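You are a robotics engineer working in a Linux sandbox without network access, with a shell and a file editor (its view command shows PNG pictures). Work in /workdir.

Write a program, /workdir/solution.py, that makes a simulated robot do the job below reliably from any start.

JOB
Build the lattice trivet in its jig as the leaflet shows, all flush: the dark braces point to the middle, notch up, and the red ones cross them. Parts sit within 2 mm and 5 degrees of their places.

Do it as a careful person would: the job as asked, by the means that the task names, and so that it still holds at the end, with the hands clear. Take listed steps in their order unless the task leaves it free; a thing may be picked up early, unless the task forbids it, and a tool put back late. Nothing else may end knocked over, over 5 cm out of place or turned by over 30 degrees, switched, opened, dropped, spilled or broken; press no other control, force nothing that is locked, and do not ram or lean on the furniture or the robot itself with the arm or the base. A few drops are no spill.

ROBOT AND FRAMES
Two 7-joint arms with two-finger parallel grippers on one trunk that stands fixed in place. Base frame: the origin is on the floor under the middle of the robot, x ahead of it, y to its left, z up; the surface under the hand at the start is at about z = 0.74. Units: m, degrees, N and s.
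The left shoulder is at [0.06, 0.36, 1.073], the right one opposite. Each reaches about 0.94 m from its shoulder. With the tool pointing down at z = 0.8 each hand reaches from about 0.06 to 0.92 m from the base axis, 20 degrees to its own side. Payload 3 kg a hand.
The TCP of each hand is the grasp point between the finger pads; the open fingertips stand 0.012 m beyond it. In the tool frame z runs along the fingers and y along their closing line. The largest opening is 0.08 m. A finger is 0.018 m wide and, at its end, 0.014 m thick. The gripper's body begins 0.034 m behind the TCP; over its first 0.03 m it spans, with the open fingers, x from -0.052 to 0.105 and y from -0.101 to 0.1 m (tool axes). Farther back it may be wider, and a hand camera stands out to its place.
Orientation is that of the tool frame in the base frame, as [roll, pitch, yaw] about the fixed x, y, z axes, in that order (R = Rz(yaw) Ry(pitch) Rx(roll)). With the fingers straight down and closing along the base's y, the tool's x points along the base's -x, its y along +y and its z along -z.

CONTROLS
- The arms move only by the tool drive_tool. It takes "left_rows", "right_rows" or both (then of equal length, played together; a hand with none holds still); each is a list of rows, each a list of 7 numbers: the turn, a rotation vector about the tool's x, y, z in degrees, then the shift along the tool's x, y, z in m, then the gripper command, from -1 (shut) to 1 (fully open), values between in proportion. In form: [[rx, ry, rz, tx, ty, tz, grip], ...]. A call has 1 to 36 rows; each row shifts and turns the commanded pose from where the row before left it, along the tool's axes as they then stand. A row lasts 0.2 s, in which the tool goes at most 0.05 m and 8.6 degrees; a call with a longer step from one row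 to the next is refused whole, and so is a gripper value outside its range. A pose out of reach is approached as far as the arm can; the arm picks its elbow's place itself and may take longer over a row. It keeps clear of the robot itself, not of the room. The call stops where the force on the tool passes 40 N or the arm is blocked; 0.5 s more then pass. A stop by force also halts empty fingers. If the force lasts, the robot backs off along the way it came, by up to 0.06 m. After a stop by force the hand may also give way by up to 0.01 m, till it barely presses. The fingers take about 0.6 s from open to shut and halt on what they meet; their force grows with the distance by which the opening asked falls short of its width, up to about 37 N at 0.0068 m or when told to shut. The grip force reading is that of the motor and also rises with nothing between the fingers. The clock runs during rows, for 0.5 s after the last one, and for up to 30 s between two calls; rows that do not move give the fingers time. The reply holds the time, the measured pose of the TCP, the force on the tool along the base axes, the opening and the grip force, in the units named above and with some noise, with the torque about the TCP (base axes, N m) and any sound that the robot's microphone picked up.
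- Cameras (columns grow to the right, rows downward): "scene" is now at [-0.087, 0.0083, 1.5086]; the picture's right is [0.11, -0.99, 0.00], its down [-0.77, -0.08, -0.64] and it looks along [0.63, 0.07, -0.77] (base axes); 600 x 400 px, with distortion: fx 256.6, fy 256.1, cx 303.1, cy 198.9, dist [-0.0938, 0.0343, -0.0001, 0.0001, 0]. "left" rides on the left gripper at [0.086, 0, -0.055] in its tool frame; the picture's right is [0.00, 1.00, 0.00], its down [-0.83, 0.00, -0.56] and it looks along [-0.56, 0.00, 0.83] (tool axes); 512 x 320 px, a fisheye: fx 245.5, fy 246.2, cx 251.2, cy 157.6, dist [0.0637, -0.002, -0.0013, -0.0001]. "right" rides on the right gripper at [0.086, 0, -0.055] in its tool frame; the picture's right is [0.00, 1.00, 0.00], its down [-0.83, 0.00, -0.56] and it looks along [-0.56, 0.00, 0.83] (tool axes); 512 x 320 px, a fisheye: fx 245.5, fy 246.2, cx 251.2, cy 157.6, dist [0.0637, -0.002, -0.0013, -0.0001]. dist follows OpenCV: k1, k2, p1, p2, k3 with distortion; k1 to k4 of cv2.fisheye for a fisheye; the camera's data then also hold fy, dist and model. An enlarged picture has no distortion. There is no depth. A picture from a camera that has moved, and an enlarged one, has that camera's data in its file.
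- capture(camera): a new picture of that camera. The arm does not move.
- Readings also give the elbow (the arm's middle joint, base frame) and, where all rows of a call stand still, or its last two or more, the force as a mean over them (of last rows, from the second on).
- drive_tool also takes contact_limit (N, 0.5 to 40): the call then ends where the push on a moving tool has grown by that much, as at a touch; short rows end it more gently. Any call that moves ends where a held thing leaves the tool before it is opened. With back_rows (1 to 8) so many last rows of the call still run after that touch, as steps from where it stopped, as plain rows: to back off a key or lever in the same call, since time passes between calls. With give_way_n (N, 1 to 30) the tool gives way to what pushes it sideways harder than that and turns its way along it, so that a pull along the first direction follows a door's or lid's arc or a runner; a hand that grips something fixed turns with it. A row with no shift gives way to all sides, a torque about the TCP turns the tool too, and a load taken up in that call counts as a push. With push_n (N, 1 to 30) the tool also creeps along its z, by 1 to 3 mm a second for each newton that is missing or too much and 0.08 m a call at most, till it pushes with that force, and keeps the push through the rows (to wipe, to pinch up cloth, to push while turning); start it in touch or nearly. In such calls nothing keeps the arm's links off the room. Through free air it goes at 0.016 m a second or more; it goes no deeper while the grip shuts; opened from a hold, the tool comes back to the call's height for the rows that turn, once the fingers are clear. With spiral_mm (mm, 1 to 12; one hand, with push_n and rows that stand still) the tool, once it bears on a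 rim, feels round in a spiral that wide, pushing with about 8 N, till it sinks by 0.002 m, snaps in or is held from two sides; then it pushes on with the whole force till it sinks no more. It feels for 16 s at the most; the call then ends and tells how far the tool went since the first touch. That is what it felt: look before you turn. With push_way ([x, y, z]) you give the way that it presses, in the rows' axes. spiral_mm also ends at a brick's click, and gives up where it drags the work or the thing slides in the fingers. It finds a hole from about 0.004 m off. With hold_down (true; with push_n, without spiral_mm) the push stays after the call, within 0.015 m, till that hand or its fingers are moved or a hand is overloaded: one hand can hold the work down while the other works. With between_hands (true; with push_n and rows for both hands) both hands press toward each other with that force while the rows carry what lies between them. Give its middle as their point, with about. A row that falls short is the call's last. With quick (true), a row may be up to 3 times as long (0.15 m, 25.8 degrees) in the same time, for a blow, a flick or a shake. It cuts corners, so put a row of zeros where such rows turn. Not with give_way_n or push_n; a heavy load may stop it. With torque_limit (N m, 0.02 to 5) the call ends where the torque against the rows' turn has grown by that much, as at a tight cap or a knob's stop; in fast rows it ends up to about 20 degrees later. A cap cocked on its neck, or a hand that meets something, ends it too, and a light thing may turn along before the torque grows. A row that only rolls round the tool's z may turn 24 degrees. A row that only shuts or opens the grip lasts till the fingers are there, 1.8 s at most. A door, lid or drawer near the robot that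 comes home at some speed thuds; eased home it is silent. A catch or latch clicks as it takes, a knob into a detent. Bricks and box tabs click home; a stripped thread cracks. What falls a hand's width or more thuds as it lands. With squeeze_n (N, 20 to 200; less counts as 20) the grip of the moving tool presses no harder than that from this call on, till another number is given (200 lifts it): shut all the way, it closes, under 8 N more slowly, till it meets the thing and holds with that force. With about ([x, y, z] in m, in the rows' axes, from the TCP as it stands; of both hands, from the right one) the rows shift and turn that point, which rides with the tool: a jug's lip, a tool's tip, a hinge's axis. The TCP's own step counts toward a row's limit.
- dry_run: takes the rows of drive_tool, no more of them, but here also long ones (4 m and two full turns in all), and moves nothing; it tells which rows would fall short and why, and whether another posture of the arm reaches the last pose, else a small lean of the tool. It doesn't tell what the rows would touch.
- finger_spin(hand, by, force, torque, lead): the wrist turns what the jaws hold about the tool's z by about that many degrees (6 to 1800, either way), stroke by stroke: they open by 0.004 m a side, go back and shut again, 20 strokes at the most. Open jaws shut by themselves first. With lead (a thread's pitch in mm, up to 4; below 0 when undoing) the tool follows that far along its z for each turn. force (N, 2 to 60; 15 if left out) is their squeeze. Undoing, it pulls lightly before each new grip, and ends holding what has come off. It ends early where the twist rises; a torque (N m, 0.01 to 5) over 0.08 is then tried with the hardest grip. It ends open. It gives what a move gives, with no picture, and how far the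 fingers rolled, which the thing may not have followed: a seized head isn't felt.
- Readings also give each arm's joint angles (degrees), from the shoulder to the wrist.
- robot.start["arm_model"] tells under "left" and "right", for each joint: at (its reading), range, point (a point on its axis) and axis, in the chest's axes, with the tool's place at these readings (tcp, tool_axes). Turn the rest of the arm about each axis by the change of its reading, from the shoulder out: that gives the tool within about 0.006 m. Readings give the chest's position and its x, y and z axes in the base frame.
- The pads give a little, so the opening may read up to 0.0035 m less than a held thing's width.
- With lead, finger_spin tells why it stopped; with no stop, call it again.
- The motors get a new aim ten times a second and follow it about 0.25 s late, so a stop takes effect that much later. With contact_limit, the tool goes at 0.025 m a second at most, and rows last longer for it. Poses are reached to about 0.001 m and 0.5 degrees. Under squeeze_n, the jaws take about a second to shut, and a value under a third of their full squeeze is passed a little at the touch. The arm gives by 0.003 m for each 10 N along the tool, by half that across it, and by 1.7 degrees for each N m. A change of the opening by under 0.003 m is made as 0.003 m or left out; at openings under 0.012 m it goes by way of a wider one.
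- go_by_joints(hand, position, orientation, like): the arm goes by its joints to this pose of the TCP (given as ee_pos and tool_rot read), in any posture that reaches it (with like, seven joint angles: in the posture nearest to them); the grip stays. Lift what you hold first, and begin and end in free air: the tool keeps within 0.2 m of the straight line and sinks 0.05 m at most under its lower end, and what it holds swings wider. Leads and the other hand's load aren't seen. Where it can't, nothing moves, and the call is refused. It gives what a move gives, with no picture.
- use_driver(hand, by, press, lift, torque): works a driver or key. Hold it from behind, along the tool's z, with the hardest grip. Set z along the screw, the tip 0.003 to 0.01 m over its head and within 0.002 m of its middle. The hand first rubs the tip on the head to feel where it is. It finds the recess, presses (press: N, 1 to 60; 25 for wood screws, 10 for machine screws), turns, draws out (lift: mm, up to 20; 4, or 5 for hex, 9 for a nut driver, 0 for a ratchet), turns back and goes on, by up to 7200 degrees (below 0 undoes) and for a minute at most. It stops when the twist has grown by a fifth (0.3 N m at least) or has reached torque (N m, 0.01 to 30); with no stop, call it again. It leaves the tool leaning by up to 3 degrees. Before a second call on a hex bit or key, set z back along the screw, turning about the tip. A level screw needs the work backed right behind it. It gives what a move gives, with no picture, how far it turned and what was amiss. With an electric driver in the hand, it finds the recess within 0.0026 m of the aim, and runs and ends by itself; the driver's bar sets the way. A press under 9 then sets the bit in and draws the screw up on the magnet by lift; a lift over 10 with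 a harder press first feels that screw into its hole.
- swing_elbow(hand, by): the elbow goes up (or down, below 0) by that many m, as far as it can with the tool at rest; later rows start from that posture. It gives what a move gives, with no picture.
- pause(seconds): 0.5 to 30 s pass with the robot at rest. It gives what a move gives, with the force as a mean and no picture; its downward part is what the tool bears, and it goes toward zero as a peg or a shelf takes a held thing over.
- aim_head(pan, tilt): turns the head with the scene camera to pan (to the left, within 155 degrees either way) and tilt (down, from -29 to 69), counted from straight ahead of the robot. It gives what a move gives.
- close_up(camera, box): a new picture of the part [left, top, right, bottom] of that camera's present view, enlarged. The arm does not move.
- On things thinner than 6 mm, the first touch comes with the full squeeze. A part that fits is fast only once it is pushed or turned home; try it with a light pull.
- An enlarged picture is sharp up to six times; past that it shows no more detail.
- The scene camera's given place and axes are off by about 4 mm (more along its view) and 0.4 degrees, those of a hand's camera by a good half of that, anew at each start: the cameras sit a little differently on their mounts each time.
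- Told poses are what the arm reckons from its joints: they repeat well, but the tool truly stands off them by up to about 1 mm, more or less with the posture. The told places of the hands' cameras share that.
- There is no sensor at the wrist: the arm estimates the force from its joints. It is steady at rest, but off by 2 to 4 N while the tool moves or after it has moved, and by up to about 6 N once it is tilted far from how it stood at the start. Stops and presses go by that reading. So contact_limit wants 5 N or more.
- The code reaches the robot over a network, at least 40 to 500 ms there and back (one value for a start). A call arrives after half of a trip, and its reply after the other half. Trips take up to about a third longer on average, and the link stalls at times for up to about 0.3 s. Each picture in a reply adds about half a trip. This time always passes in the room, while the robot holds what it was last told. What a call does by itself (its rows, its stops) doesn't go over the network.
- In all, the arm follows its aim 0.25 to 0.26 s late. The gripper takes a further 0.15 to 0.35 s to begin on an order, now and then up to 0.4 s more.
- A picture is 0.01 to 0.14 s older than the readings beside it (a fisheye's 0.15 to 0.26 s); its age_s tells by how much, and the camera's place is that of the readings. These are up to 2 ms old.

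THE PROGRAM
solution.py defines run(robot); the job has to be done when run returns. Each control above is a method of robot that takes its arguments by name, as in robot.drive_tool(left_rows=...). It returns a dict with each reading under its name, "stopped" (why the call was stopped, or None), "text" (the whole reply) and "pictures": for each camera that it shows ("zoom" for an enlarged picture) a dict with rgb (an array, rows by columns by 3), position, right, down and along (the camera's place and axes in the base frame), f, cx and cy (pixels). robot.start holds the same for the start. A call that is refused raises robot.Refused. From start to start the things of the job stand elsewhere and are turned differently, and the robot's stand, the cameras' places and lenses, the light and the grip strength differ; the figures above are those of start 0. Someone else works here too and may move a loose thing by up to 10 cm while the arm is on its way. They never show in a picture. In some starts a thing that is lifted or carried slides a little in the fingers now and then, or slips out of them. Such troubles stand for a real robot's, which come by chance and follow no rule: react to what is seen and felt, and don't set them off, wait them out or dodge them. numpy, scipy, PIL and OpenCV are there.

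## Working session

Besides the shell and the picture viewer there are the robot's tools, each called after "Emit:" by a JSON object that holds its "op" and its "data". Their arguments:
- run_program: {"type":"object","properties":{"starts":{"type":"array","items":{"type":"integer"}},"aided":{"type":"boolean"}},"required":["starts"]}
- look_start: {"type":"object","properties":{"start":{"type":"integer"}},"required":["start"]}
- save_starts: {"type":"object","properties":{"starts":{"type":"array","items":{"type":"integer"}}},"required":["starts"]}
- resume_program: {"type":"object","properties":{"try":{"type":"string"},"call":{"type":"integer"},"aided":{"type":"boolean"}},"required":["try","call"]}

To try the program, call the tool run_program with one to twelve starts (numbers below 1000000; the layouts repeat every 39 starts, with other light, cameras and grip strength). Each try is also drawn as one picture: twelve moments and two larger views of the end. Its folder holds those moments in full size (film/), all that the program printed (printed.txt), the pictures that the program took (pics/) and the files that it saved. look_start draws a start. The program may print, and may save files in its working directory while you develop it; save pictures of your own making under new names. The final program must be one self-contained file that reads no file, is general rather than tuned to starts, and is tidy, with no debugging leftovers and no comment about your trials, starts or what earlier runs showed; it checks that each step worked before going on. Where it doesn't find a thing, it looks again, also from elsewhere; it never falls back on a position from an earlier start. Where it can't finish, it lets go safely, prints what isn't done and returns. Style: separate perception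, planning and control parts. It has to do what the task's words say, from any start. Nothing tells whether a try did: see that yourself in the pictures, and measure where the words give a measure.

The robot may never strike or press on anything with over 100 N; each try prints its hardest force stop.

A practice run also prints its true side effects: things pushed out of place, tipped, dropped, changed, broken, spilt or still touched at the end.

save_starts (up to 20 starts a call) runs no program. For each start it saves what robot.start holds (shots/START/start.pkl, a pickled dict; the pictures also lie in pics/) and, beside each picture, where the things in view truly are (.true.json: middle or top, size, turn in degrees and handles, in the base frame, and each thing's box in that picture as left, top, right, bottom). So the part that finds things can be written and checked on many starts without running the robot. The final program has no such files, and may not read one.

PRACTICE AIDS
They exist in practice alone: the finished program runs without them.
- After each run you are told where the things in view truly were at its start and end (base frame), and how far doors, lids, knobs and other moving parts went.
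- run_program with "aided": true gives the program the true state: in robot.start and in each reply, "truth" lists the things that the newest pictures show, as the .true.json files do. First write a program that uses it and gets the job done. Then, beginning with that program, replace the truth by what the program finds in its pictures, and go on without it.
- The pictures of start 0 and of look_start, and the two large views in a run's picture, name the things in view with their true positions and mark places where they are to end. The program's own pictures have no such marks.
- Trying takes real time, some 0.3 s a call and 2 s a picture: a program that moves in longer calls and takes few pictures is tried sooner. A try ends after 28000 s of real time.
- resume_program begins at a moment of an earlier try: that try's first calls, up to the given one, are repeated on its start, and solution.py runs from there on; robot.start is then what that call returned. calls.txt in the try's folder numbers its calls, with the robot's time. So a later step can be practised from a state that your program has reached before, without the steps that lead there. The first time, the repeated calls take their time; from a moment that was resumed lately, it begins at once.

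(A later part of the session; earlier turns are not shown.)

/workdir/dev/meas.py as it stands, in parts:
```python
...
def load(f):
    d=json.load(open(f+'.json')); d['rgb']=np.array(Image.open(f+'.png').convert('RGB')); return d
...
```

Emit:
{"op": "run_program", "data": {"starts": [1,2,3,5,6,7,8,11,12,13,18,19], "aided": true}}

```text
start 1: the program ran to its end; ended at 38 s after 25 calls; force stops 0; side effects: none; picture: runs/006_start1/film.png
truly, at the start (base frame, m): lattice bar middle [0.443, -0.095, 0.748], turned 93.0 degrees; lattice bar middle [0.664, 0.193, 0.749], turned -1.0 degrees; dark brace middle [0.756, -0.185, 0.748], turned -106.0 degrees; red brace middle [0.585, 0.419, 0.748], turned -10.0 degrees; lattice bar middle [0.501, -0.27, 0.748], turned -90.0 degrees; lattice bar middle [0.654, 0.253, 0.749], turned 0.0 degrees; dark brace middle [0.761, -0.283, 0.748], turned 62.0 degrees; red brace middle [0.523, 0.287, 0.748], turned -16.0 degrees; lattice bar middle [0.672, -0.241, 0.748], turned -115.0 degrees; lattice bar middle [0.801, 0.293, 0.749], turned -1.0 degrees; dark brace middle [0.796, -0.167, 0.748], turned -93.0 degrees; red brace middle [0.79, 0.442, 0.748], turned -19.0 degrees; lattice bar middle [0.574, -0.254, 0.748], turned 93.0 degrees; lattice bar middle [0.692, 0.334, 0.749], turned -8.0 degrees; dark brace middle [0.935, -0.282, 0.748], turned 116.0 degrees; red brace middle [0.776, 0.389, 0.748], turned -7.0 degrees
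truly, at the end (base frame, m): lattice bar middle [0.443, -0.095, 0.748], turned 93.0 degrees; lattice bar middle [0.664, 0.193, 0.749], turned -1.0 degrees; dark brace middle [0.756, -0.185, 0.748], turned -106.0 degrees; red brace middle [0.585, 0.419, 0.748], turned -10.0 degrees; lattice bar middle [0.501, -0.27, 0.748], turned -90.0 degrees; lattice bar middle [0.654, 0.253, 0.749], turned 0.0 degrees; dark brace middle [0.761, -0.283, 0.748], turned 62.0 degrees; red brace middle [0.523, 0.287, 0.748], turned -16.0 degrees; lattice bar middle [0.672, -0.241, 0.748], turned -115.0 degrees; lattice bar middle [0.801, 0.293, 0.749], turned -1.0 degrees; dark brace middle [0.796, -0.167, 0.748], turned -93.0 degrees; red brace middle [0.79, 0.442, 0.748], turned -19.0 degrees; lattice bar middle [0.574, -0.254, 0.748], turned 93.0 degrees; lattice bar middle [0.692, 0.334, 0.749], turned -8.0 degrees; dark brace middle [0.935, -0.282, 0.748], turned 116.0 degrees; red brace middle [0.776, 0.389, 0.748], turned -7.0 degrees
left [  0.28   0.66   1.   180.     0.   210.  ] [0.2794, 0.6603, 1.0004] [-179.8, -0.2, -150.0] [-30.2, -27.6, -24.3, 155.5, -14.0, 51.1, -13.0] None
right [  0.28  -0.66   1.   180.     0.   150.  ] [0.2797, -0.6601, 0.9994] [179.7, 0.0, 149.9] [-23.1, -29.4, -31.5, 155.4, -18.7, 51.8, -9.3] None
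jig [0.6651025  0.03822408 0.752     ]
right [5.45e-01 8.00e-03 9.20e-01 1.80e+02 0.00e+00 1.80e+02] [0.5448, 0.0094, 0.9188] [-179.7, 0.0, -180.0] [24.1, 21.8, 13.9, 113.5, -7.4, 45.8, 42.3] None
right [ 6.35e-01 -3.20e-02  9.20e-01  1.80e+02  0.00e+00  2.70e+02] [0.6355, -0.0324, 0.9192] [179.9, 0.0, -89.9] [7.3, 32.0, 25.5, 99.9, -16.8, 52.0, -50.2] None
right [  0.62  -0.3    0.92 180.     0.   180.  ] [0.6203, -0.2999, 0.9199] [-179.9, -0.2, 179.8] [-1.3, 14.6, 7.5, 123.8, -2.9, 42.0, 8.3] None
right [  0.78  -0.34   0.88 180.     0.   180.  ] [0.7798, -0.3411, 0.8793] [-179.9, -0.4, 179.9] [-2.4, 43.1, 5.0, 83.4, -4.3, 54.2, 3.9] None
right [  0.28  -0.66   1.   180.     0.   150.  ] [0.2785, -0.659, 1.0003] [179.8, 0.2, 150.0] [-34.7, -27.4, -19.8, 156.2, -11.4, 50.2, -15.2] None
left [5.45e-01 6.80e-02 9.20e-01 1.80e+02 0.00e+00 1.80e+02] [0.5454, 0.0685, 0.921] [-180.0, -0.3, -179.9] [12.4, 15.6, 18.9, 123.0, -7.2, 42.8, 36.1] None
left [6.35e-01 1.08e-01 9.20e-01 1.80e+02 0.00e+00 9.00e+01] [0.6356, 0.1081, 0.9215] [-179.8, 0.0, 89.9] [-2.5, 26.7, 28.3, 108.6, -16.3, 48.9, -55.9] None
left [  0.62   0.3    0.92 180.     0.   180.  ] [0.62, 0.2998, 0.9207] [-179.8, -0.1, -179.6] [-5.1, 14.6, 11.3, 123.9, -3.9, 42.0, 9.1] None
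left [  0.78   0.34   0.88 180.     0.   180.  ] [0.7797, 0.3403, 0.8807] [-179.8, -0.3, -179.9] [-4.7, 43.0, 8.0, 83.6, -6.5, 54.1, 5.1] None
left [  0.28   0.66   1.   180.     0.   210.  ] [0.2791, 0.6598, 1.0011] [-179.8, -0.1, -150.2] [-39.7, -26.4, -14.6, 155.8, -8.2, 50.3, -17.8] None

start 2: the program ran to its end; ended at 36 s after 25 calls; force stops 0; side effects: none; picture: runs/006_start2/film.png
truly, at the start (base frame, m): 
truly, at the end (base frame, m): 
left [  0.28   0.66   1.   180.     0.   210.  ] [0.2793, 0.6597, 1.0] [-180.0, 0.2, -150.3] [-28.6, -28.3, -26.0, 155.8, -15.4, 50.9, -12.2] None
right [  0.28  -0.66   1.   180.     0.   150.  ] [0.2798, -0.6602, 0.9995] [-180.0, -0.1, 149.9] [-26.3, -28.4, -28.2, 155.5, -16.9, 51.3, -10.6] None
jig [0.63198673 0.03959778 0.752     ]
right [5.12e-01 1.00e-02 9.20e-01 1.80e+02 0.00e+00 1.80e+02] [0.5121, 0.0089, 0.9195] [180.0, -0.1, -179.9] [19.8, 18.4, 19.9, 119.4, -8.9, 43.7, 45.1] None
right [ 6.02e-01 -3.00e-02  9.20e-01  1.80e+02  0.00e+00  2.70e+02] [0.6021, -0.0301, 0.919] [179.9, -0.1, -89.9] [3.8, 28.4, 30.1, 107.0, -18.3, 49.5, -47.1] None
right [  0.62  -0.3    0.92 180.     0.   180.  ] [0.6201, -0.2994, 0.9194] [-179.9, -0.1, 179.9] [-5.1, 14.7, 11.4, 123.8, -4.4, 41.9, 9.3] None
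right [  0.78  -0.34   0.88 180.     0.   180.  ] [0.7802, -0.34, 0.8801] [-179.9, -0.2, -179.8] [-4.7, 43.2, 8.1, 83.5, -6.9, 54.1, 5.2] None
right [  0.28  -0.66   1.   180.     0.   150.  ] [0.2801, -0.6596, 1.0] [179.9, 0.0, 150.0] [-37.4, -26.5, -16.8, 155.8, -9.6, 50.2, -16.3] None
left [5.12e-01 7.00e-02 9.20e-01 1.80e+02 0.00e+00 1.80e+02] [0.511, 0.07, 0.9205] [179.6, -0.3, 179.9] [13.9, 11.3, 18.9, 129.1, -5.8, 40.8, 36.8] None
left [6.02e-01 1.10e-01 9.20e-01 1.80e+02 0.00e+00 9.00e+01] [0.6021, 0.1094, 0.9206] [-179.7, -0.2, 89.8] [-0.4, 21.4, 26.3, 115.9, -13.1, 45.8, -56.6] None
left [  0.62   0.3    0.92 180.     0.   180.  ] [0.6195, 0.2998, 0.9206] [-179.9, 0.2, 179.9] [-2.7, 14.3, 8.9, 124.2, -3.2, 41.5, 8.2] None
left [  0.78   0.34   0.88 180.     0.   180.  ] [0.7798, 0.3402, 0.88] [180.0, -0.1, -179.8] [-3.1, 42.9, 6.0, 83.8, -5.1, 53.7, 4.5] None
left [  0.28   0.66   1.   180.     0.   210.  ] [0.2799, 0.6602, 1.0008] [-179.7, -0.1, -150.2] [-36.8, -26.7, -17.5, 155.7, -9.8, 50.5, -16.4] None

start 3: the program ran to its end; ended at 34 s after 25 calls; force stops 0; side effects: none; picture: runs/006_start3/film.png
truly, at the start (base frame, m): lattice bar middle [0.481, -0.367, 0.748], turned 60.0 degrees; lattice bar middle [0.577, 0.152, 0.749], turned -4.0 degrees; dark brace middle [0.687, -0.257, 0.748], turned -89.0 degrees; red brace middle [0.531, 0.403, 0.748], turned -10.0 degrees; lattice bar middle [0.439, -0.03, 0.748], turned 75.0 degrees; lattice bar middle [0.618, 0.193, 0.749], turned 4.0 degrees; dark brace middle [0.707, -0.366, 0.748], turned -91.0 degrees; red brace middle [0.599, 0.327, 0.748], turned -9.0 degrees; lattice bar middle [0.641, -0.299, 0.748], turned -95.0 degrees; lattice bar middle [0.625,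 0.244, 0.749], turned -4.0 degrees; dark brace middle [0.727, -0.255, 0.748], turned -78.0 degrees; red brace middle [0.657, 0.382, 0.748], turned 2.0 degrees; lattice bar middle [0.857, -0.426, 0.748], turned -124.0 degrees; lattice bar middle [0.628, 0.281, 0.749], turned -2.0 degrees; dark brace middle [0.742, -0.38, 0.748], turned -76.0 degrees; red brace middle [0.797, 0.3, 0.748], turned -7.0 degrees
truly, at the end (base frame, m): lattice bar middle [0.481, -0.367, 0.748], turned 60.0 degrees; lattice bar middle [0.577, 0.152, 0.749], turned -4.0 degrees; dark brace middle [0.687, -0.257, 0.748], turned -89.0 degrees; red brace middle [0.531, 0.403, 0.748], turned -10.0 degrees; lattice bar middle [0.439, -0.03, 0.748], turned 75.0 degrees; lattice bar middle [0.618, 0.193, 0.749], turned 4.0 degrees; dark brace middle [0.707, -0.366, 0.748], turned -91.0 degrees; red brace middle [0.599, 0.327, 0.748], turned -9.0 degrees; lattice bar middle [0.641, -0.299, 0.748], turned -95.0 degrees; lattice bar middle [0.625, 0.244, 0.749], turned -4.0 degrees; dark brace middle [0.727, -0.255, 0.748], turned -78.0 degrees; red brace middle [0.657, 0.382, 0.748], turned 2.0 degrees; lattice bar middle [0.857, -0.426, 0.748], turned -124.0 degrees; lattice bar middle [0.628, 0.281, 0.749], turned -2.0 degrees; dark brace middle [0.742, -0.38, 0.748], turned -76.0 degrees; red brace middle [0.797, 0.3, 0.748], turned -7.0 degrees
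left [  0.28   0.66   1.   180.     0.   210.  ] [0.2791, 0.6596, 1.0001] [-179.9, 0.0, -150.0] [-27.0, -28.7, -27.5, 155.7, -16.4, 51.3, -11.2] None
right [  0.28  -0.66   1.   180.     0.   150.  ] [0.2798, -0.6595, 0.9999] [-179.8, -0.1, 150.1] [-27.0, -28.4, -27.4, 155.6, -16.6, 51.2, -11.1] None
jig [ 0.61634433 -0.01386366  0.752     ]
right [ 4.96e-01 -4.40e-02  9.20e-01  1.80e+02  0.00e+00  1.80e+02] [0.4967, -0.0437, 0.9196] [179.9, 0.1, 180.0] [16.6, 11.5, 19.3, 129.1, -5.8, 40.1, 40.1] None
right [ 5.86e-01 -8.40e-02  9.20e-01  1.80e+02  0.00e+00  2.70e+02] [0.5864, -0.0839, 0.9209] [-180.0, -0.1, -90.0] [1.9, 21.0, 26.8, 116.7, -13.3, 45.2, -53.4] None
right [  0.62  -0.3    0.92 180.     0.   180.  ] [0.6206, -0.3006, 0.9198] [-180.0, 0.2, 179.8] [-2.5, 14.5, 8.6, 124.0, -3.2, 41.5, 8.5] None
right [  0.78  -0.34   0.88 180.     0.   180.  ] [0.7802, -0.3406, 0.8809] [-180.0, 0.0, -180.0] [-3.0, 42.9, 5.9, 83.7, -5.0, 53.8, 4.2] None
right [  0.28  -0.66   1.   180.     0.   150.  ] [0.2801, -0.6598, 1.0003] [179.8, 0.0, 150.0] [-35.2, -26.8, -19.1, 155.7, -10.8, 50.4, -15.4] None
left [4.96e-01 1.60e-02 9.20e-01 1.80e+02 0.00e+00 1.80e+02] [0.4957, 0.016, 0.9204] [179.9, -0.3, -179.9] [17.9, 14.2, 20.6, 125.3, -7.3, 41.9, 43.5] None
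left [5.86e-01 5.60e-02 9.20e-01 1.80e+02 0.00e+00 9.00e+01] [0.5867, 0.0563, 0.9203] [-179.7, -0.1, 90.0] [2.3, 23.8, 29.2, 113.3, -15.5, 47.0, -49.8] None
left [  0.62   0.3    0.92 180.     0.   180.  ] [0.6198, 0.2993, 0.9203] [-179.8, 0.0, -180.0] [-4.3, 14.5, 10.5, 124.0, -3.7, 41.7, 8.7] None
left [  0.78   0.34   0.88 180.     0.   180.  ] [0.7798, 0.3398, 0.8805] [-179.9, -0.2, 179.9] [-4.2, 43.0, 7.4, 83.6, -6.0, 54.0, 4.6] None
left [  0.28   0.66   1.   180.     0.   210.  ] [0.2798, 0.6589, 1.0002] [-179.8, 0.1, -150.4] [-36.5, -26.8, -17.8, 155.9, -10.1, 50.2, -16.4] None

start 5: the program ran to its end; ended at 41 s after 25 calls; force stops 0; side effects: none; picture: runs/006_start5/film.png
truly, at the start (base frame, m): lattice bar middle [0.614, -0.106, 0.748], turned -3.0 degrees; lattice bar middle [0.693, 0.217, 0.749], turned 5.0 degrees; dark brace middle [0.792, -0.161, 0.748], turned -119.0 degrees; red brace middle [0.679, 0.453, 0.748], turned 10.0 degrees; lattice bar middle [0.661, -0.243, 0.748], turned -103.0 degrees; lattice bar middle [0.735, 0.25, 0.749], turned 0.0 degrees; dark brace middle [0.786, -0.394, 0.748], turned -77.0 degrees; red brace middle [0.621, 0.386, 0.748], turned -14.0 degrees; lattice bar middle [0.719, -0.253, 0.748], turned -93.0 degrees; lattice bar middle [0.731, 0.286, 0.749], turned 1.0 degrees; dark brace middle [0.861, -0.201, 0.748], turned -102.0 degrees; red brace middle [0.821, 0.409, 0.748], turned 8.0 degrees; lattice bar middle [0.45, -0.203, 0.748], turned 87.0 degrees; lattice bar middle [0.729, 0.346, 0.749], turned 0.0 degrees; dark brace middle [0.851, -0.277, 0.748], turned 156.0 degrees; red brace middle [0.724, 0.39, 0.748], turned -18.0 degrees
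truly, at the end (base frame, m): lattice bar middle [0.614, -0.106, 0.748], turned -3.0 degrees; lattice bar middle [0.693, 0.217, 0.749], turned 5.0 degrees; dark brace middle [0.792, -0.161, 0.748], turned -119.0 degrees; red brace middle [0.679, 0.453, 0.748], turned 10.0 degrees; lattice bar middle [0.661, -0.243, 0.748], turned -103.0 degrees; lattice bar middle [0.735, 0.25, 0.749], turned 0.0 degrees; dark brace middle [0.786, -0.394, 0.748], turned -77.0 degrees; red brace middle [0.621, 0.386, 0.748], turned -14.0 degrees; lattice bar middle [0.719, -0.253, 0.748], turned -93.0 degrees; lattice bar middle [0.731, 0.286, 0.749], turned 1.0 degrees; dark brace middle [0.861, -0.201, 0.748], turned -102.0 degrees; red brace middle [0.821, 0.409, 0.748], turned 8.0 degrees; lattice bar middle [0.45, -0.203, 0.748], turned 87.0 degrees; lattice bar middle [0.729, 0.346, 0.749], turned 0.0 degrees; dark brace middle [0.851, -0.277, 0.748], turned 156.0 degrees; red brace middle [0.724, 0.39, 0.748], turned -18.0 degrees
left [  0.28   0.66   1.   180.     0.   210.  ] [0.2796, 0.6602, 1.0002] [-179.9, -0.1, -150.1] [-29.7, -27.7, -24.8, 155.6, -14.5, 50.9, -12.7] None
right [  0.28  -0.66   1.   180.     0.   150.  ] [0.2794, -0.6597, 1.0] [-179.9, 0.1, 150.1] [-28.0, -28.3, -26.5, 155.7, -15.8, 51.0, -11.6] None
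jig [0.71918958 0.03514886 0.752     ]
right [5.99e-01 5.00e-03 9.20e-01 1.80e+02 0.00e+00 1.80e+02] [0.5995, 0.0048, 0.9203] [-179.8, -0.4, 179.7] [19.2, 28.7, 16.6, 102.8, -10.2, 50.4, 40.7] None
right [ 6.89e-01 -3.50e-02  9.20e-01  1.80e+02  0.00e+00  2.70e+02] [0.6901, -0.0356, 0.9197] [179.8, -0.1, -90.1] [4.9, 41.1, 28.6, 86.1, -21.7, 58.6, -50.9] None
right [  0.62  -0.3    0.92 180.     0.   180.  ] [0.6202, -0.2998, 0.9198] [179.7, -0.2, 179.6] [-6.3, 14.8, 12.5, 123.8, -4.3, 42.0, 9.4] None
right [  0.78  -0.34   0.88 180.     0.   180.  ] [0.7797, -0.3405, 0.8806] [179.8, -0.2, -180.0] [-5.4, 43.1, 8.9, 83.7, -7.3, 54.0, 5.4] None
right [  0.28  -0.66   1.   180.     0.   150.  ] [0.2796, -0.6587, 0.9997] [179.7, -0.1, 150.0] [-39.8, -26.3, -14.4, 156.0, -7.9, 50.1, -17.7] None
left [5.99e-01 6.50e-02 9.20e-01 1.80e+02 0.00e+00 1.80e+02] [0.5988, 0.0643, 0.9196] [179.9, 0.0, 179.9] [13.8, 22.7, 15.9, 112.2, -8.5, 46.2, 34.2] None
left [6.89e-01 1.05e-01 9.20e-01 1.80e+02 0.00e+00 9.00e+01] [0.6896, 0.1052, 0.9201] [-179.9, 0.0, 89.8] [-1.1, 35.2, 27.3, 95.3, -19.0, 54.2, -57.0] None
left [  0.62   0.3    0.92 180.     0.   180.  ] [0.6201, 0.3002, 0.9201] [-180.0, 0.0, -179.9] [-5.2, 14.6, 11.5, 123.9, -4.3, 41.8, 9.2] None
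left [  0.78   0.34   0.88 180.     0.   180.  ] [0.7807, 0.3398, 0.8803] [180.0, -0.2, 180.0] [-4.7, 43.2, 8.1, 83.4, -6.8, 54.1, 5.2] None
left [  0.28   0.66   1.   180.     0.   210.  ] [0.2802, 0.6597, 1.0003] [-179.9, -0.1, -150.3] [-39.6, -26.2, -14.5, 155.8, -8.2, 50.1, -17.6] None

start 6: the program ran to its end; ended at 39 s after 25 calls; force stops 0; side effects: none; picture: runs/006_start6/film.png
truly, at the start (base frame, m): 
truly, at the end (base frame, m): 
left [  0.28   0.66   1.   180.     0.   210.  ] [0.2792, 0.6597, 1.0012] [-179.8, 0.2, -149.8] [-25.6, -29.1, -29.1, 155.6, -17.3, 51.5, -10.4] None
right [  0.28  -0.66   1.   180.     0.   150.  ] [0.2795, -0.6595, 0.9993] [179.9, -0.1, 150.1] [-24.9, -28.9, -29.6, 155.6, -17.8, 51.6, -10.1] None
jig [0.62648173 0.03717874 0.752     ]
right [5.06e-01 7.00e-03 9.20e-01 1.80e+02 0.00e+00 1.80e+02] [0.5068, 0.0069, 0.92] [-179.7, -0.2, 179.9] [22.4, 17.4, 17.5, 120.3, -7.6, 43.6, 44.8] None
right [ 5.96e-01 -3.30e-02  9.20e-01  1.80e+02  0.00e+00  2.70e+02] [0.5964, -0.0335, 0.9204] [-179.9, -0.2, -89.8] [5.9, 26.6, 27.5, 108.8, -16.3, 48.5, -48.4] None
right [  0.62  -0.3    0.92 180.     0.   180.  ] [0.6201, -0.3007, 0.9201] [-179.9, 0.1, 179.8] [-2.5, 14.4, 8.7, 124.0, -3.4, 41.6, 8.6] None
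right [  0.78  -0.34   0.88 180.     0.   180.  ] [0.7801, -0.3409, 0.8807] [-179.8, -0.1, -180.0] [-3.1, 42.9, 5.9, 83.6, -5.2, 53.8, 4.4] None
right [  0.28  -0.66   1.   180.     0.   150.  ] [0.2799, -0.6599, 1.0002] [179.8, 0.0, 150.3] [-35.4, -26.8, -19.0, 155.8, -10.8, 50.3, -15.8] None
left [5.06e-01 6.70e-02 9.20e-01 1.80e+02 0.00e+00 1.80e+02] [0.5069, 0.0673, 0.9208] [179.7, 0.1, -179.8] [17.0, 10.6, 16.3, 129.8, -5.0, 40.2, 37.1] None
left [5.96e-01 1.07e-01 9.20e-01 1.80e+02 0.00e+00 9.00e+01] [0.5969, 0.1074, 0.9207] [-179.8, -0.2, 90.0] [2.6, 20.4, 23.5, 116.9, -11.4, 45.2, -57.0] None
left [  0.62   0.3    0.92 180.     0.   180.  ] [0.62, 0.3005, 0.9207] [-179.8, 0.0, -179.6] [-0.2, 14.3, 6.3, 123.9, -2.0, 41.8, 7.7] None
left [  0.78   0.34   0.88 180.     0.   180.  ] [0.7809, 0.3397, 0.8814] [-179.8, -0.2, -179.9] [-1.6, 42.9, 4.1, 83.4, -3.1, 54.1, 3.3] None
left [  0.28   0.66   1.   180.     0.   210.  ] [0.2797, 0.66, 1.0012] [179.9, 0.2, -150.0] [-33.5, -27.3, -20.8, 155.8, -12.2, 50.4, -14.4] None

start 7: the program ran to its end; ended at 42 s after 25 calls; force stops 0; side effects: none; picture: runs/006_start7/film.png
truly, at the start (base frame, m): lattice bar middle [0.714, -0.345, 0.748], turned -84.0 degrees; lattice bar middle [0.673, 0.223, 0.749], turned -1.0 degrees; dark brace middle [0.783, -0.232, 0.748], turned -94.0 degrees; red brace middle [0.638, 0.435, 0.748], turned -22.0 degrees; lattice bar middle [0.631, -0.213, 0.748], turned 110.0 degrees; lattice bar middle [0.735, 0.25, 0.749], turned 0.0 degrees; dark brace middle [0.778, -0.425, 0.748], turned 35.0 degrees; red brace middle [0.57, 0.28, 0.748], turned 0.0 degrees; lattice bar middle [0.526, -0.187, 0.748], turned -85.0 degrees; lattice bar middle [0.775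, 0.29, 0.749], turned 8.0 degrees; dark brace middle [0.832, -0.189, 0.748], turned -115.0 degrees; red brace middle [0.859, 0.434, 0.748], turned 37.0 degrees; lattice bar middle [0.755, -0.245, 0.748], turned -90.0 degrees; lattice bar middle [0.72, 0.335, 0.749], turned 2.0 degrees; dark brace middle [0.916, -0.274, 0.748], turned -61.0 degrees; red brace middle [0.683, 0.374, 0.748], turned -6.0 degrees
truly, at the end (base frame, m): lattice bar middle [0.714, -0.345, 0.748], turned -84.0 degrees; lattice bar middle [0.673, 0.223, 0.749], turned -1.0 degrees; dark brace middle [0.783, -0.232, 0.748], turned -94.0 degrees; red brace middle [0.638, 0.435, 0.748], turned -22.0 degrees; lattice bar middle [0.631, -0.213, 0.748], turned 110.0 degrees; lattice bar middle [0.735, 0.25, 0.749], turned 0.0 degrees; dark brace middle [0.778, -0.425, 0.748], turned 35.0 degrees; red brace middle [0.57, 0.28, 0.748], turned 0.0 degrees; lattice bar middle [0.526, -0.187, 0.748], turned -85.0 degrees; lattice bar middle [0.775, 0.29, 0.749], turned 8.0 degrees; dark brace middle [0.832, -0.189, 0.748], turned -115.0 degrees; red brace middle [0.859, 0.434, 0.748], turned 37.0 degrees; lattice bar middle [0.755, -0.245, 0.748], turned -90.0 degrees; lattice bar middle [0.72, 0.335, 0.749], turned 2.0 degrees; dark brace middle [0.916, -0.274, 0.748], turned -61.0 degrees; red brace middle [0.683, 0.374, 0.748], turned -6.0 degrees
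left [  0.28   0.66   1.   180.     0.   210.  ] [0.2794, 0.66, 0.9994] [179.9, 0.0, -150.3] [-27.3, -28.3, -27.2, 155.6, -16.3, 51.1, -11.6] None
right [  0.28  -0.66   1.   180.     0.   150.  ] [0.2804, -0.6599, 1.0008] [-179.9, 0.2, 150.0] [-26.0, -28.8, -28.4, 155.5, -17.1, 51.3, -10.5] None
jig [0.71864813 0.03008703 0.752     ]
right [  0.599   0.      0.92  180.      0.    180.   ] [0.5997, 0.0004, 0.9204] [-179.9, 0.0, 179.9] [20.4, 27.8, 14.8, 103.8, -9.1, 49.5, 39.6] None
right [ 6.89e-01 -4.00e-02  9.20e-01  1.80e+02  0.00e+00  2.70e+02] [0.6898, -0.0403, 0.9204] [-180.0, -0.3, -90.0] [5.8, 40.1, 26.9, 87.0, -20.5, 57.9, -51.8] None
right [  0.62  -0.3    0.92 180.     0.   180.  ] [0.6203, -0.3006, 0.9207] [-179.8, 0.0, 179.6] [-4.3, 14.5, 10.6, 123.9, -4.2, 41.9, 9.4] None
right [  0.78  -0.34   0.88 180.     0.   180.  ] [0.7796, -0.3408, 0.8821] [-179.7, 0.1, 179.8] [-4.2, 42.6, 7.4, 84.1, -6.5, 53.6, 5.3] None
right [  0.28  -0.66   1.   180.     0.   150.  ] [0.2788, -0.6592, 1.0018] [180.0, 0.2, 149.9] [-38.4, -27.0, -15.9, 156.1, -9.2, 50.2, -16.6] None
left [5.99e-01 6.00e-02 9.20e-01 1.80e+02 0.00e+00 1.80e+02] [0.5982, 0.0596, 0.9189] [179.8, 0.0, -179.8] [16.3, 22.8, 13.7, 111.9, -7.6, 46.2, 34.4] None
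left [6.89e-01 1.00e-01 9.20e-01 1.80e+02 0.00e+00 9.00e+01] [0.6884, 0.1001, 0.9195] [-179.7, 0.0, 89.9] [0.9, 35.1, 25.6, 94.9, -17.7, 54.3, -57.2] None
left [  0.62   0.3    0.92 180.     0.   180.  ] [0.6195, 0.2997, 0.9196] [-180.0, 0.0, -179.9] [-3.3, 14.5, 9.5, 124.1, -3.6, 41.6, 8.7] None
left [  0.78   0.34   0.88 180.     0.   180.  ] [0.78, 0.3401, 0.8801] [-179.9, -0.4, -180.0] [-3.6, 43.1, 6.6, 83.4, -5.4, 54.2, 4.4] None
left [  0.28   0.66   1.   180.     0.   210.  ] [0.2798, 0.6603, 1.0] [-179.9, -0.1, -150.2] [-36.0, -26.6, -18.4, 155.6, -10.4, 50.4, -16.0] None

start 8: the program ran to its end; ended at 38 s after 25 calls; force stops 0; side effects: none; picture: runs/006_start8/film.png
truly, at the start (base frame, m): 
truly, at the end (base frame, m): 
left [  0.28   0.66   1.   180.     0.   210.  ] [0.2789, 0.66, 0.9993] [179.9, 0.2, -149.8] [-28.3, -28.3, -26.4, 155.9, -15.8, 50.8, -11.6] None
right [  0.28  -0.66   1.   180.     0.   150.  ] [0.2794, -0.6593, 0.9997] [179.9, 0.1, 149.8] [-18.8, -31.0, -35.9, 155.4, -22.1, 52.7, -6.6] None
jig [0.61257829 0.13672926 0.752     ]
right [4.93e-01 1.07e-01 9.20e-01 1.80e+02 0.00e+00 1.80e+02] [0.4926, 0.1067, 0.9212] [180.0, 0.1, 179.9] [32.8, 25.8, 15.7, 107.1, -9.2, 48.2, 53.2] None
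right [5.83e-01 6.70e-02 9.20e-01 1.80e+02 0.00e+00 2.70e+02] [0.5829, 0.0669, 0.9212] [-179.8, -0.2, -90.2] [15.6, 34.5, 27.7, 96.4, -19.3, 53.8, -39.0] None
right [  0.62  -0.3    0.92 180.     0.   180.  ] [0.6201, -0.2997, 0.921] [179.9, 0.1, 180.0] [-1.9, 14.3, 8.1, 124.0, -2.9, 41.8, 8.2] None
right [  0.78  -0.34   0.88 180.     0.   180.  ] [0.7799, -0.3398, 0.8805] [179.9, 0.0, 180.0] [-2.7, 42.8, 5.4, 83.9, -4.5, 53.6, 4.0] None
right [  0.28  -0.66   1.   180.     0.   150.  ] [0.2797, -0.6588, 1.001] [179.8, 0.3, 150.0] [-34.7, -27.3, -19.6, 156.0, -11.2, 50.3, -15.1] None
left [4.93e-01 1.67e-01 9.20e-01 1.80e+02 0.00e+00 1.80e+02] [0.4918, 0.1666, 0.9192] [179.7, 0.0, -179.8] [10.7, 1.7, 13.5, 141.9, -1.2, 36.6, 25.3] None
left [  0.583   0.207   0.92  180.      0.     90.   ] [0.5825, 0.2066, 0.9188] [-179.8, -0.1, 89.6] [1.1, 12.3, 15.2, 127.7, -4.9, 40.8, -70.6] None
left [  0.62   0.3    0.92 180.     0.   180.  ] [0.6199, 0.3003, 0.9192] [-179.8, -0.2, 180.0] [4.5, 14.5, 1.6, 123.9, -0.2, 41.9, 6.2] None
left [  0.78   0.34   0.88 180.     0.   180.  ] [0.7793, 0.3399, 0.8789] [-179.9, -0.1, -179.9] [1.3, 42.6, 0.3, 84.0, -0.1, 53.4, 1.7] None
left [  0.28   0.66   1.   180.     0.   210.  ] [0.2791, 0.6604, 0.9991] [180.0, 0.2, -149.9] [-30.2, -27.8, -24.3, 155.9, -14.4, 50.5, -12.7] None

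start 11: the program ran to its end; ended at 38 s after 25 calls; force stops 0; side effects: none; picture: runs/006_start11/film.png
truly, at the start (base frame, m): 
truly, at the end (base frame, m): 
left [  0.28   0.66   1.   180.     0.   210.  ] [0.2798, 0.6594, 1.0006] [-180.0, 0.2, -150.1] [-34.4, -27.2, -19.9, 155.9, -11.6, 50.3, -14.9] None
right [  0.28  -0.66   1.   180.     0.   150.  ] [0.2813, -0.6598, 1.0006] [-179.8, -0.1, 150.0] [-22.4, -29.4, -31.8, 155.2, -19.4, 52.0, -8.6] None
jig [0.62272237 0.14669501 0.752     ]
right [5.03e-01 1.17e-01 9.20e-01 1.80e+02 0.00e+00 1.80e+02] [0.5035, 0.1167, 0.9205] [-179.8, 0.0, 179.8] [30.4, 28.8, 18.6, 103.0, -11.8, 50.3, 54.6] None
right [5.93e-01 7.70e-02 9.20e-01 1.80e+02 0.00e+00 2.70e+02] [0.593, 0.0769, 0.9196] [-179.9, 0.0, -89.9] [13.9, 38.0, 30.9, 92.4, -22.6, 55.8, -37.8] None
right [  0.62  -0.3    0.92 180.     0.   180.  ] [0.6206, -0.2998, 0.9199] [179.7, 0.2, 179.9] [-5.6, 14.6, 11.8, 124.0, -4.1, 41.4, 9.0] None
right [  0.78  -0.34   0.88 180.     0.   180.  ] [0.78, -0.3396, 0.8801] [179.8, 0.0, -179.9] [-5.0, 43.1, 8.3, 83.8, -6.9, 53.7, 5.1] None
right [  0.28  -0.66   1.   180.     0.   150.  ] [0.2811, -0.6606, 1.0001] [179.9, 0.2, 150.4] [-39.0, -26.2, -15.1, 155.8, -8.4, 49.8, -17.6] None
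left [5.03e-01 1.77e-01 9.20e-01 1.80e+02 0.00e+00 1.80e+02] [0.5018, 0.1762, 0.9202] [-180.0, -0.1, -179.9] [3.4, 2.4, 19.1, 141.0, -1.4, 36.8, 23.7] None
left [  0.593   0.217   0.92  180.      0.     90.   ] [0.5922, 0.2159, 0.9203] [-179.8, 0.0, 90.0] [-6.1, 13.7, 21.3, 126.2, -7.4, 41.4, -69.7] None
left [  0.62   0.3    0.92 180.     0.   180.  ] [0.6202, 0.2999, 0.9194] [180.0, -0.1, -179.8] [-0.9, 14.5, 7.1, 123.9, -2.7, 41.8, 8.2] None
left [  0.78   0.34   0.88 180.     0.   180.  ] [0.7793, 0.3399, 0.8793] [179.9, -0.2, 179.9] [-3.6, 42.9, 6.6, 83.9, -5.7, 53.7, 4.6] None
left [  0.28   0.66   1.   180.     0.   210.  ] [0.2801, 0.6595, 1.0001] [180.0, 0.0, -150.0] [-35.9, -26.7, -18.2, 155.8, -10.6, 50.2, -15.5] None

start 12: the program ran to its end; ended at 40 s after 25 calls; force stops 0; side effects: none; picture: runs/006_start12/film.png
truly, at the start (base frame, m): 
truly, at the end (base frame, m): 
left [  0.28   0.66   1.   180.     0.   210.  ] [0.2799, 0.6603, 0.9993] [-179.9, -0.1, -150.0] [-23.3, -29.2, -31.3, 155.4, -18.8, 51.8, -9.2] None
right [  0.28  -0.66   1.   180.     0.   150.  ] [0.2801, -0.66, 1.0002] [179.9, 0.1, 150.2] [-54.7, -25.5, 0.9, 156.0, 0.6, 49.5, -24.4] None
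jig [ 0.72498767 -0.06641594  0.752     ]
right [ 6.05e-01 -9.60e-02  9.20e-01  1.80e+02  0.00e+00  1.80e+02] [0.6042, -0.0963, 0.9197] [-179.9, -0.1, -179.9] [-11.8, 26.2, 40.0, 113.8, -22.6, 47.9, 40.7] None
right [ 6.95e-01 -1.36e-01  9.20e-01  1.80e+02  0.00e+00  2.70e+02] [0.6948, -0.1363, 0.9203] [-180.0, -0.1, -89.7] [-21.8, 43.7, 50.6, 95.5, -38.2, 59.7, -49.1] None
right [  0.62  -0.3    0.92 180.     0.   180.  ] [0.6201, -0.3003, 0.9204] [179.8, 0.0, -180.0] [-33.9, 18.8, 40.7, 123.5, -17.6, 43.5, 18.1] None
right [  0.78  -0.34   0.88 180.     0.   180.  ] [0.7795, -0.3407, 0.8803] [179.8, -0.4, -179.7] [-22.4, 47.9, 31.7, 82.5, -27.2, 57.7, 15.4] None
right [  0.28  -0.66   1.   180.     0.   150.  ] [0.2802, -0.6605, 1.0007] [179.9, -0.1, 150.3] [-67.1, -26.0, 13.6, 155.7, 7.8, 50.1, -30.1] None
left [ 6.05e-01 -3.60e-02  9.20e-01  1.80e+02  0.00e+00  1.80e+02] [0.6038, -0.0366, 0.9211] [179.8, 0.0, 179.8] [25.6, 31.6, 12.2, 97.3, -8.2, 52.2, 40.9] None
left [6.95e-01 4.00e-03 9.20e-01 1.80e+02 0.00e+00 9.00e+01] [0.6945, 0.0032, 0.9209] [-179.8, 0.0, 89.7] [10.8, 43.9, 25.1, 79.8, -19.6, 60.7, -51.0] None
left [  0.62   0.3    0.92 180.     0.   180.  ] [0.62, 0.3, 0.9205] [180.0, 0.1, 179.9] [-2.1, 14.4, 8.3, 124.1, -3.1, 41.6, 8.2] None
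left [  0.78   0.34   0.88 180.     0.   180.  ] [0.7797, 0.3398, 0.8815] [180.0, -0.1, 179.9] [-2.8, 42.7, 5.6, 83.8, -4.7, 53.8, 4.0] None
left [  0.28   0.66   1.   180.     0.   210.  ] [0.2805, 0.6605, 1.0006] [179.8, 0.1, -149.9] [-35.0, -26.8, -19.2, 155.7, -11.3, 50.3, -14.9] None

start 13: the program ran to its end; ended at 41 s after 25 calls; force stops 0; side effects: none; picture: runs/006_start13/film.png
truly, at the start (base frame, m): lattice bar middle [0.375, -0.065, 0.748], turned -120.0 degrees; lattice bar middle [0.621, 0.225, 0.749], turned 1.0 degrees; dark brace middle [0.698, -0.169, 0.748], turned 86.0 degrees; red brace middle [0.539, 0.408, 0.748], turned -9.0 degrees; lattice bar middle [0.519, -0.276, 0.748], turned -113.0 degrees; lattice bar middle [0.635, 0.25, 0.749], turned 0.0 degrees; dark brace middle [0.695, -0.303, 0.748], turned -86.0 degrees; red brace middle [0.555, 0.358, 0.748], turned -16.0 degrees; lattice bar middle [0.629, -0.254, 0.748], turned -110.0 degrees; lattice bar middle [0.717, 0.28, 0.749], turned 0.0 degrees; dark brace middle [0.747, -0.271, 0.748], turned -137.0 degrees; red brace middle [0.707, 0.418, 0.748], turned -31.0 degrees; lattice bar middle [0.885, -0.375, 0.748], turned 51.0 degrees; lattice bar middle [0.629, 0.307, 0.749], turned 0.0 degrees; dark brace middle [0.642, -0.416, 0.748], turned -93.0 degrees; red brace middle [0.77, 0.345, 0.748], turned 17.0 degrees
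truly, at the end (base frame, m): lattice bar middle [0.375, -0.065, 0.748], turned -120.0 degrees; lattice bar middle [0.621, 0.225, 0.749], turned 1.0 degrees; dark brace middle [0.698, -0.169, 0.748], turned 86.0 degrees; red brace middle [0.539, 0.408, 0.748], turned -9.0 degrees; lattice bar middle [0.519, -0.276, 0.748], turned -113.0 degrees; lattice bar middle [0.635, 0.25, 0.749], turned 0.0 degrees; dark brace middle [0.695, -0.303, 0.748], turned -86.0 degrees; red brace middle [0.555, 0.358, 0.748], turned -16.0 degrees; lattice bar middle [0.629, -0.254, 0.748], turned -110.0 degrees; lattice bar middle [0.717, 0.28, 0.749], turned 0.0 degrees; dark brace middle [0.747, -0.271, 0.748], turned -137.0 degrees; red brace middle [0.707, 0.418, 0.748], turned -31.0 degrees; lattice bar middle [0.885, -0.375, 0.748], turned 51.0 degrees; lattice bar middle [0.629, 0.307, 0.749], turned 0.0 degrees; dark brace middle [0.642, -0.416, 0.748], turned -93.0 degrees; red brace middle [0.77, 0.345, 0.748], turned 17.0 degrees
left [  0.28   0.66   1.   180.     0.   210.  ] [0.2791, 0.6602, 1.0002] [-179.6, 0.1, -150.0] [-28.4, -28.2, -26.2, 155.6, -15.1, 51.1, -12.3] None
right [  0.28  -0.66   1.   180.     0.   150.  ] [0.2786, -0.6598, 1.0] [179.5, -0.2, 150.0] [-19.0, -30.8, -35.8, 155.1, -21.5, 53.0, -7.4] None
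jig [0.620856   0.04002131 0.752     ]
right [5.01e-01 1.00e-02 9.20e-01 1.80e+02 0.00e+00 1.80e+02] [0.5006, 0.0099, 0.9211] [-179.9, 0.0, 179.8] [27.9, 16.4, 12.4, 121.2, -5.2, 43.0, 43.9] None
right [ 5.91e-01 -3.00e-02  9.20e-01  1.80e+02  0.00e+00  2.70e+02] [0.591, -0.0298, 0.9207] [-180.0, 0.2, -89.6] [10.8, 25.1, 22.7, 109.7, -12.7, 47.5, -50.3] None
right [  0.62  -0.3    0.92 180.     0.   180.  ] [0.6192, -0.2996, 0.9208] [179.8, 0.3, 179.7] [2.5, 14.1, 3.7, 124.3, -1.1, 41.3, 7.2] None
right [  0.78  -0.34   0.88 180.     0.   180.  ] [0.78, -0.3409, 0.8806] [-180.0, -0.2, 179.9] [0.0, 42.8, 1.9, 83.6, -1.6, 53.9, 2.4] None
right [  0.28  -0.66   1.   180.     0.   150.  ] [0.2803, -0.66, 0.9999] [179.8, -0.2, 150.1] [-31.5, -27.3, -22.8, 155.5, -13.1, 50.9, -13.7] None
left [5.01e-01 7.00e-02 9.20e-01 1.80e+02 0.00e+00 1.80e+02] [0.501, 0.0697, 0.9212] [179.5, -0.3, -179.9] [14.0, 10.0, 19.4, 130.8, -5.5, 40.4, 37.4] None
left [5.91e-01 1.10e-01 9.20e-01 1.80e+02 0.00e+00 9.00e+01] [0.5914, 0.1105, 0.921] [-179.9, 0.0, 90.0] [-0.1, 19.6, 26.1, 118.4, -12.0, 44.5, -56.7] None
left [  0.62   0.3    0.92 180.     0.   180.  ] [0.6191, 0.3006, 0.9207] [-179.8, -0.3, -179.9] [-2.5, 14.4, 8.6, 123.9, -2.8, 42.2, 8.0] None
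left [  0.78   0.34   0.88 180.     0.   180.  ] [0.7797, 0.3406, 0.8807] [-179.9, -0.2, -179.8] [-3.0, 42.7, 5.8, 83.9, -4.7, 53.8, 4.3] None
left [  0.28   0.66   1.   180.     0.   210.  ] [0.2806, 0.6594, 1.0012] [-179.9, -0.2, -150.2] [-35.0, -26.8, -19.0, 155.5, -10.9, 50.8, -15.4] None

start 18: the program ran to its end; ended at 42 s after 25 calls; force stops 0; side effects: none; picture: runs/006_start18/film.png
truly, at the start (base frame, m): 
truly, at the end (base frame, m): 
left [  0.28   0.66   1.   180.     0.   210.  ] [0.28, 0.6595, 1.0003] [179.9, 0.1, -150.3] [-30.1, -27.9, -24.2, 155.7, -14.4, 50.8, -12.9] None
right [  0.28  -0.66   1.   180.     0.   150.  ] [0.2791, -0.6603, 0.9998] [179.8, -0.1, 149.8] [-22.5, -29.5, -32.2, 155.3, -19.2, 52.0, -8.8] None
jig [0.62074322 0.0817837  0.752     ]
right [5.01e-01 5.20e-02 9.20e-01 1.80e+02 0.00e+00 1.80e+02] [0.5002, 0.0517, 0.9197] [-179.7, -0.1, 180.0] [26.5, 21.1, 17.4, 114.8, -8.9, 45.6, 49.0] None
right [5.91e-01 1.20e-02 9.20e-01 1.80e+02 0.00e+00 2.70e+02] [0.591, 0.0107, 0.9201] [179.9, 0.2, -89.8] [9.1, 30.1, 28.7, 103.9, -17.9, 50.5, -44.1] None
right [  0.62  -0.3    0.92 180.     0.   180.  ] [0.6196, -0.3007, 0.9199] [180.0, -0.2, 179.7] [-3.0, 14.5, 9.2, 123.9, -3.4, 42.1, 8.8] None
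right [  0.78  -0.34   0.88 180.     0.   180.  ] [0.7797, -0.3408, 0.8804] [-180.0, -0.2, 179.9] [-3.4, 42.9, 6.3, 83.7, -5.4, 53.9, 4.5] None
right [  0.28  -0.66   1.   180.     0.   150.  ] [0.2806, -0.6607, 1.0001] [-180.0, -0.2, 149.8] [-35.7, -26.4, -18.5, 155.5, -10.7, 50.4, -15.3] None
left [5.01e-01 1.12e-01 9.20e-01 1.80e+02 0.00e+00 1.80e+02] [0.5008, 0.1119, 0.919] [-180.0, 0.0, -180.0] [10.3, 6.6, 18.9, 135.8, -3.5, 38.0, 31.9] None
left [5.91e-01 1.52e-01 9.20e-01 1.80e+02 0.00e+00 9.00e+01] [0.5908, 0.1519, 0.919] [180.0, -0.1, 89.8] [-1.9, 16.8, 23.8, 122.3, -10.0, 42.6, -61.9] None
left [  0.62   0.3    0.92 180.     0.   180.  ] [0.6203, 0.2997, 0.9193] [179.9, -0.1, -179.9] [-1.1, 14.6, 7.4, 123.8, -2.9, 41.8, 8.2] None
left [  0.78   0.34   0.88 180.     0.   180.  ] [0.7799, 0.341, 0.8792] [179.9, -0.2, 179.9] [-2.3, 42.9, 4.9, 83.8, -4.2, 53.7, 3.7] None
left [  0.28   0.66   1.   180.     0.   210.  ] [0.2796, 0.6601, 1.0008] [180.0, -0.2, -150.2] [-35.7, -26.8, -18.5, 155.7, -10.8, 50.5, -15.6] None

start 19: the program ran to its end; ended at 38 s after 25 calls; force stops 0; side effects: none; picture: runs/006_start19/film.png
truly, at the start (base frame, m): 
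truly, at the end (base frame, m): 
left [  0.28   0.66   1.   180.     0.   210.  ] [0.28, 0.6598, 1.0004] [179.8, -0.2, -150.0] [-27.7, -28.2, -26.6, 155.5, -16.1, 51.3, -11.2] None
right [  0.28  -0.66   1.   180.     0.   150.  ] [0.2804, -0.6603, 1.0007] [-179.8, 0.1, 150.1] [-24.7, -28.9, -29.7, 155.4, -18.0, 51.5, -9.9] None
jig [0.70655651 0.08842714 0.752     ]
right [5.87e-01 5.80e-02 9.20e-01 1.80e+02 0.00e+00 1.80e+02] [0.5869, 0.0587, 0.9207] [180.0, 0.1, -179.9] [24.7, 31.8, 15.9, 97.6, -10.6, 52.0, 44.7] None
right [6.77e-01 1.80e-02 9.20e-01 1.80e+02 0.00e+00 2.70e+02] [0.6768, 0.018, 0.9209] [-179.8, -0.1, -90.0] [10.6, 43.6, 28.1, 81.6, -22.2, 60.2, -46.8] None
right [  0.62  -0.3    0.92 180.     0.   180.  ] [0.6198, -0.2995, 0.9213] [180.0, -0.1, 179.7] [-5.1, 14.5, 11.4, 123.8, -4.3, 42.2, 9.4] None
right [  0.78  -0.34   0.88 180.     0.   180.  ] [0.7802, -0.34, 0.8812] [-179.8, -0.5, 179.9] [-4.6, 43.2, 8.0, 83.2, -6.9, 54.6, 5.4] None
right [  0.28  -0.66   1.   180.     0.   150.  ] [0.2817, -0.6605, 1.0019] [179.9, -0.1, 150.2] [-38.5, -26.2, -15.5, 155.4, -8.7, 50.4, -17.1] None
left [5.87e-01 1.18e-01 9.20e-01 1.80e+02 0.00e+00 1.80e+02] [0.5862, 0.1182, 0.9201] [179.9, 0.0, 179.9] [12.8, 17.0, 12.2, 120.4, -5.4, 43.1, 28.3] None
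left [6.77e-01 1.58e-01 9.20e-01 1.80e+02 0.00e+00 9.00e+01] [0.6761, 0.1589, 0.9202] [-180.0, -0.3, 90.1] [-2.2, 28.9, 22.6, 103.8, -14.4, 50.1, -62.8] None
left [  0.62   0.3    0.92 180.     0.   180.  ] [0.6202, 0.2999, 0.9207] [-179.8, 0.3, -179.9] [-1.2, 14.3, 7.4, 124.1, -2.5, 41.4, 7.9] None
left [  0.78   0.34   0.88 180.     0.   180.  ] [0.779, 0.3406, 0.8793] [-179.9, 0.1, 179.9] [-2.3, 42.5, 4.9, 84.4, -4.0, 53.2, 3.6] None
left [  0.28   0.66   1.   180.     0.   210.  ] [0.2795, 0.6598, 1.0008] [-179.8, -0.1, -150.1] [-34.3, -27.0, -20.1, 155.6, -11.4, 50.8, -15.1] None
```

```bash
cd /workdir; ls runs; cat runs/*_start12/printed.txt
```

```text
001_start0
003_start1
004_start1
005_start1
006_start1
006_start11
006_start12
006_start13
006_start18
006_start19
006_start2
006_start3
006_start5
006_start6
006_start7
006_start8
left [  0.28   0.66   1.   180.     0.   210.  ] [0.2799, 0.6603, 0.9993] [-179.9, -0.1, -150.0] [-23.3, -29.2, -31.3, 155.4, -18.8, 51.8, -9.2] None
right [  0.28  -0.66   1.   180.     0.   150.  ] [0.2801, -0.66, 1.0002] [179.9, 0.1, 150.2] [-54.7, -25.5, 0.9, 156.0, 0.6, 49.5, -24.4] None
jig [ 0.72498767 -0.06641594  0.752     ]
right [ 6.05e-01 -9.60e-02  9.20e-01  1.80e+02  0.00e+00  1.80e+02] [0.6042, -0.0963, 0.9197] [-179.9, -0.1, -179.9] [-11.8, 26.2, 40.0, 113.8, -22.6, 47.9, 40.7] None
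right [ 6.95e-01 -1.36e-01  9.20e-01  1.80e+02  0.00e+00  2.70e+02] [0.6948, -0.1363, 0.9203] [-180.0, -0.1, -89.7] [-21.8, 43.7, 50.6, 95.5, -38.2, 59.7, -49.1] None
right [  0.62  -0.3    0.92 180.     0.   180.  ] [0.6201, -0.3003, 0.9204] [179.8, 0.0, -180.0] [-33.9, 18.8, 40.7, 123.5, -17.6, 43.5, 18.1] None
right [  0.78  -0.34   0.88 180.     0.   180.  ] [0.7795, -0.3407, 0.8803] [179.8, -0.4, -179.7] [-22.4, 47.9, 31.7, 82.5, -27.2, 57.7, 15.4] None
right [  0.28  -0.66   1.   180.     0.   150.  ] [0.2802, -0.6605, 1.0007] [179.9, -0.1, 150.3] [-67.1, -26.0, 13.6, 155.7, 7.8, 50.1, -30.1] None
left [ 6.05e-01 -3.60e-02  9.20e-01  1.80e+02  0.00e+00  1.80e+02] [0.6038, -0.0366, 0.9211] [179.8, 0.0, 179.8] [25.6, 31.6, 12.2, 97.3, -8.2, 52.2, 40.9] None
left [6.95e-01 4.00e-03 9.20e-01 1.80e+02 0.00e+00 9.00e+01] [0.6945, 0.0032, 0.9209] [-179.8, 0.0, 89.7] [10.8, 43.9, 25.1, 79.8, -19.6, 60.7, -51.0] None
left [  0.62   0.3    0.92 180.     0.   180.  ] [0.62, 0.3, 0.9205] [180.0, 0.1, 179.9] [-2.1, 14.4, 8.3, 124.1, -3.1, 41.6, 8.2] None
left [  0.78   0.34   0.88 180.     0.   180.  ] [0.7797, 0.3398, 0.8815] [180.0, -0.1, 179.9] [-2.8, 42.7, 5.6, 83.8, -4.7, 53.8, 4.0] None
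left [  0.28   0.66   1.   180.     0.   210.  ] [0.2805, 0.6605, 1.0006] [179.8, 0.1, -149.9] [-35.0, -26.8, -19.2, 155.7, -11.3, 50.3, -14.9] None
```

```bash
cd /workdir; cat > /tmp/v.py <<'EOF'
import pickle,numpy as np
from PIL import Image
ims=[]
for s,idx in((12,(1,2,3)),(11,(1,2,4)),(19,(1,2,4))):
    L=pickle.load(open(f'runs/006_start{s}/log.pkl','rb'))['log']
    ims.append(np.hstack([L[i]['pic']['rgb'] for i in idx])); print([(L[i]['box'],L[i]['pic']['f']) for i in idx])
Image.fromarray(np.vstack(ims)).save('/tmp/a.png')
ims=[]
for s in(12,11):
    L=pickle.load(open(f'runs/006_start{s}/log.pkl','rb'))['log']
    ims.append(np.hstack([L[i]['pic']['rgb'] for i in (5,6,8,12)]))
Image.fromarray(np.vstack(ims)).resize((1640,820),Image.LANCZOS).save('/tmp/b.png')
EOF
python3 /tmp/v.py
```

```text
[([127, 141, 463, 259], 424.4), ([321, 141, 463, 259], 798.6), ([230, 141, 361, 259], 819.0)]
[([98, 131, 490, 269], 425.0), ([325, 131, 490, 269], 796.8), ([98, 131, 269, 269], 792.0)]
[([115, 136, 476, 264], 425.7), ([324, 136, 476, 264], 792.6), ([115, 136, 273, 263], 794.7)]
```

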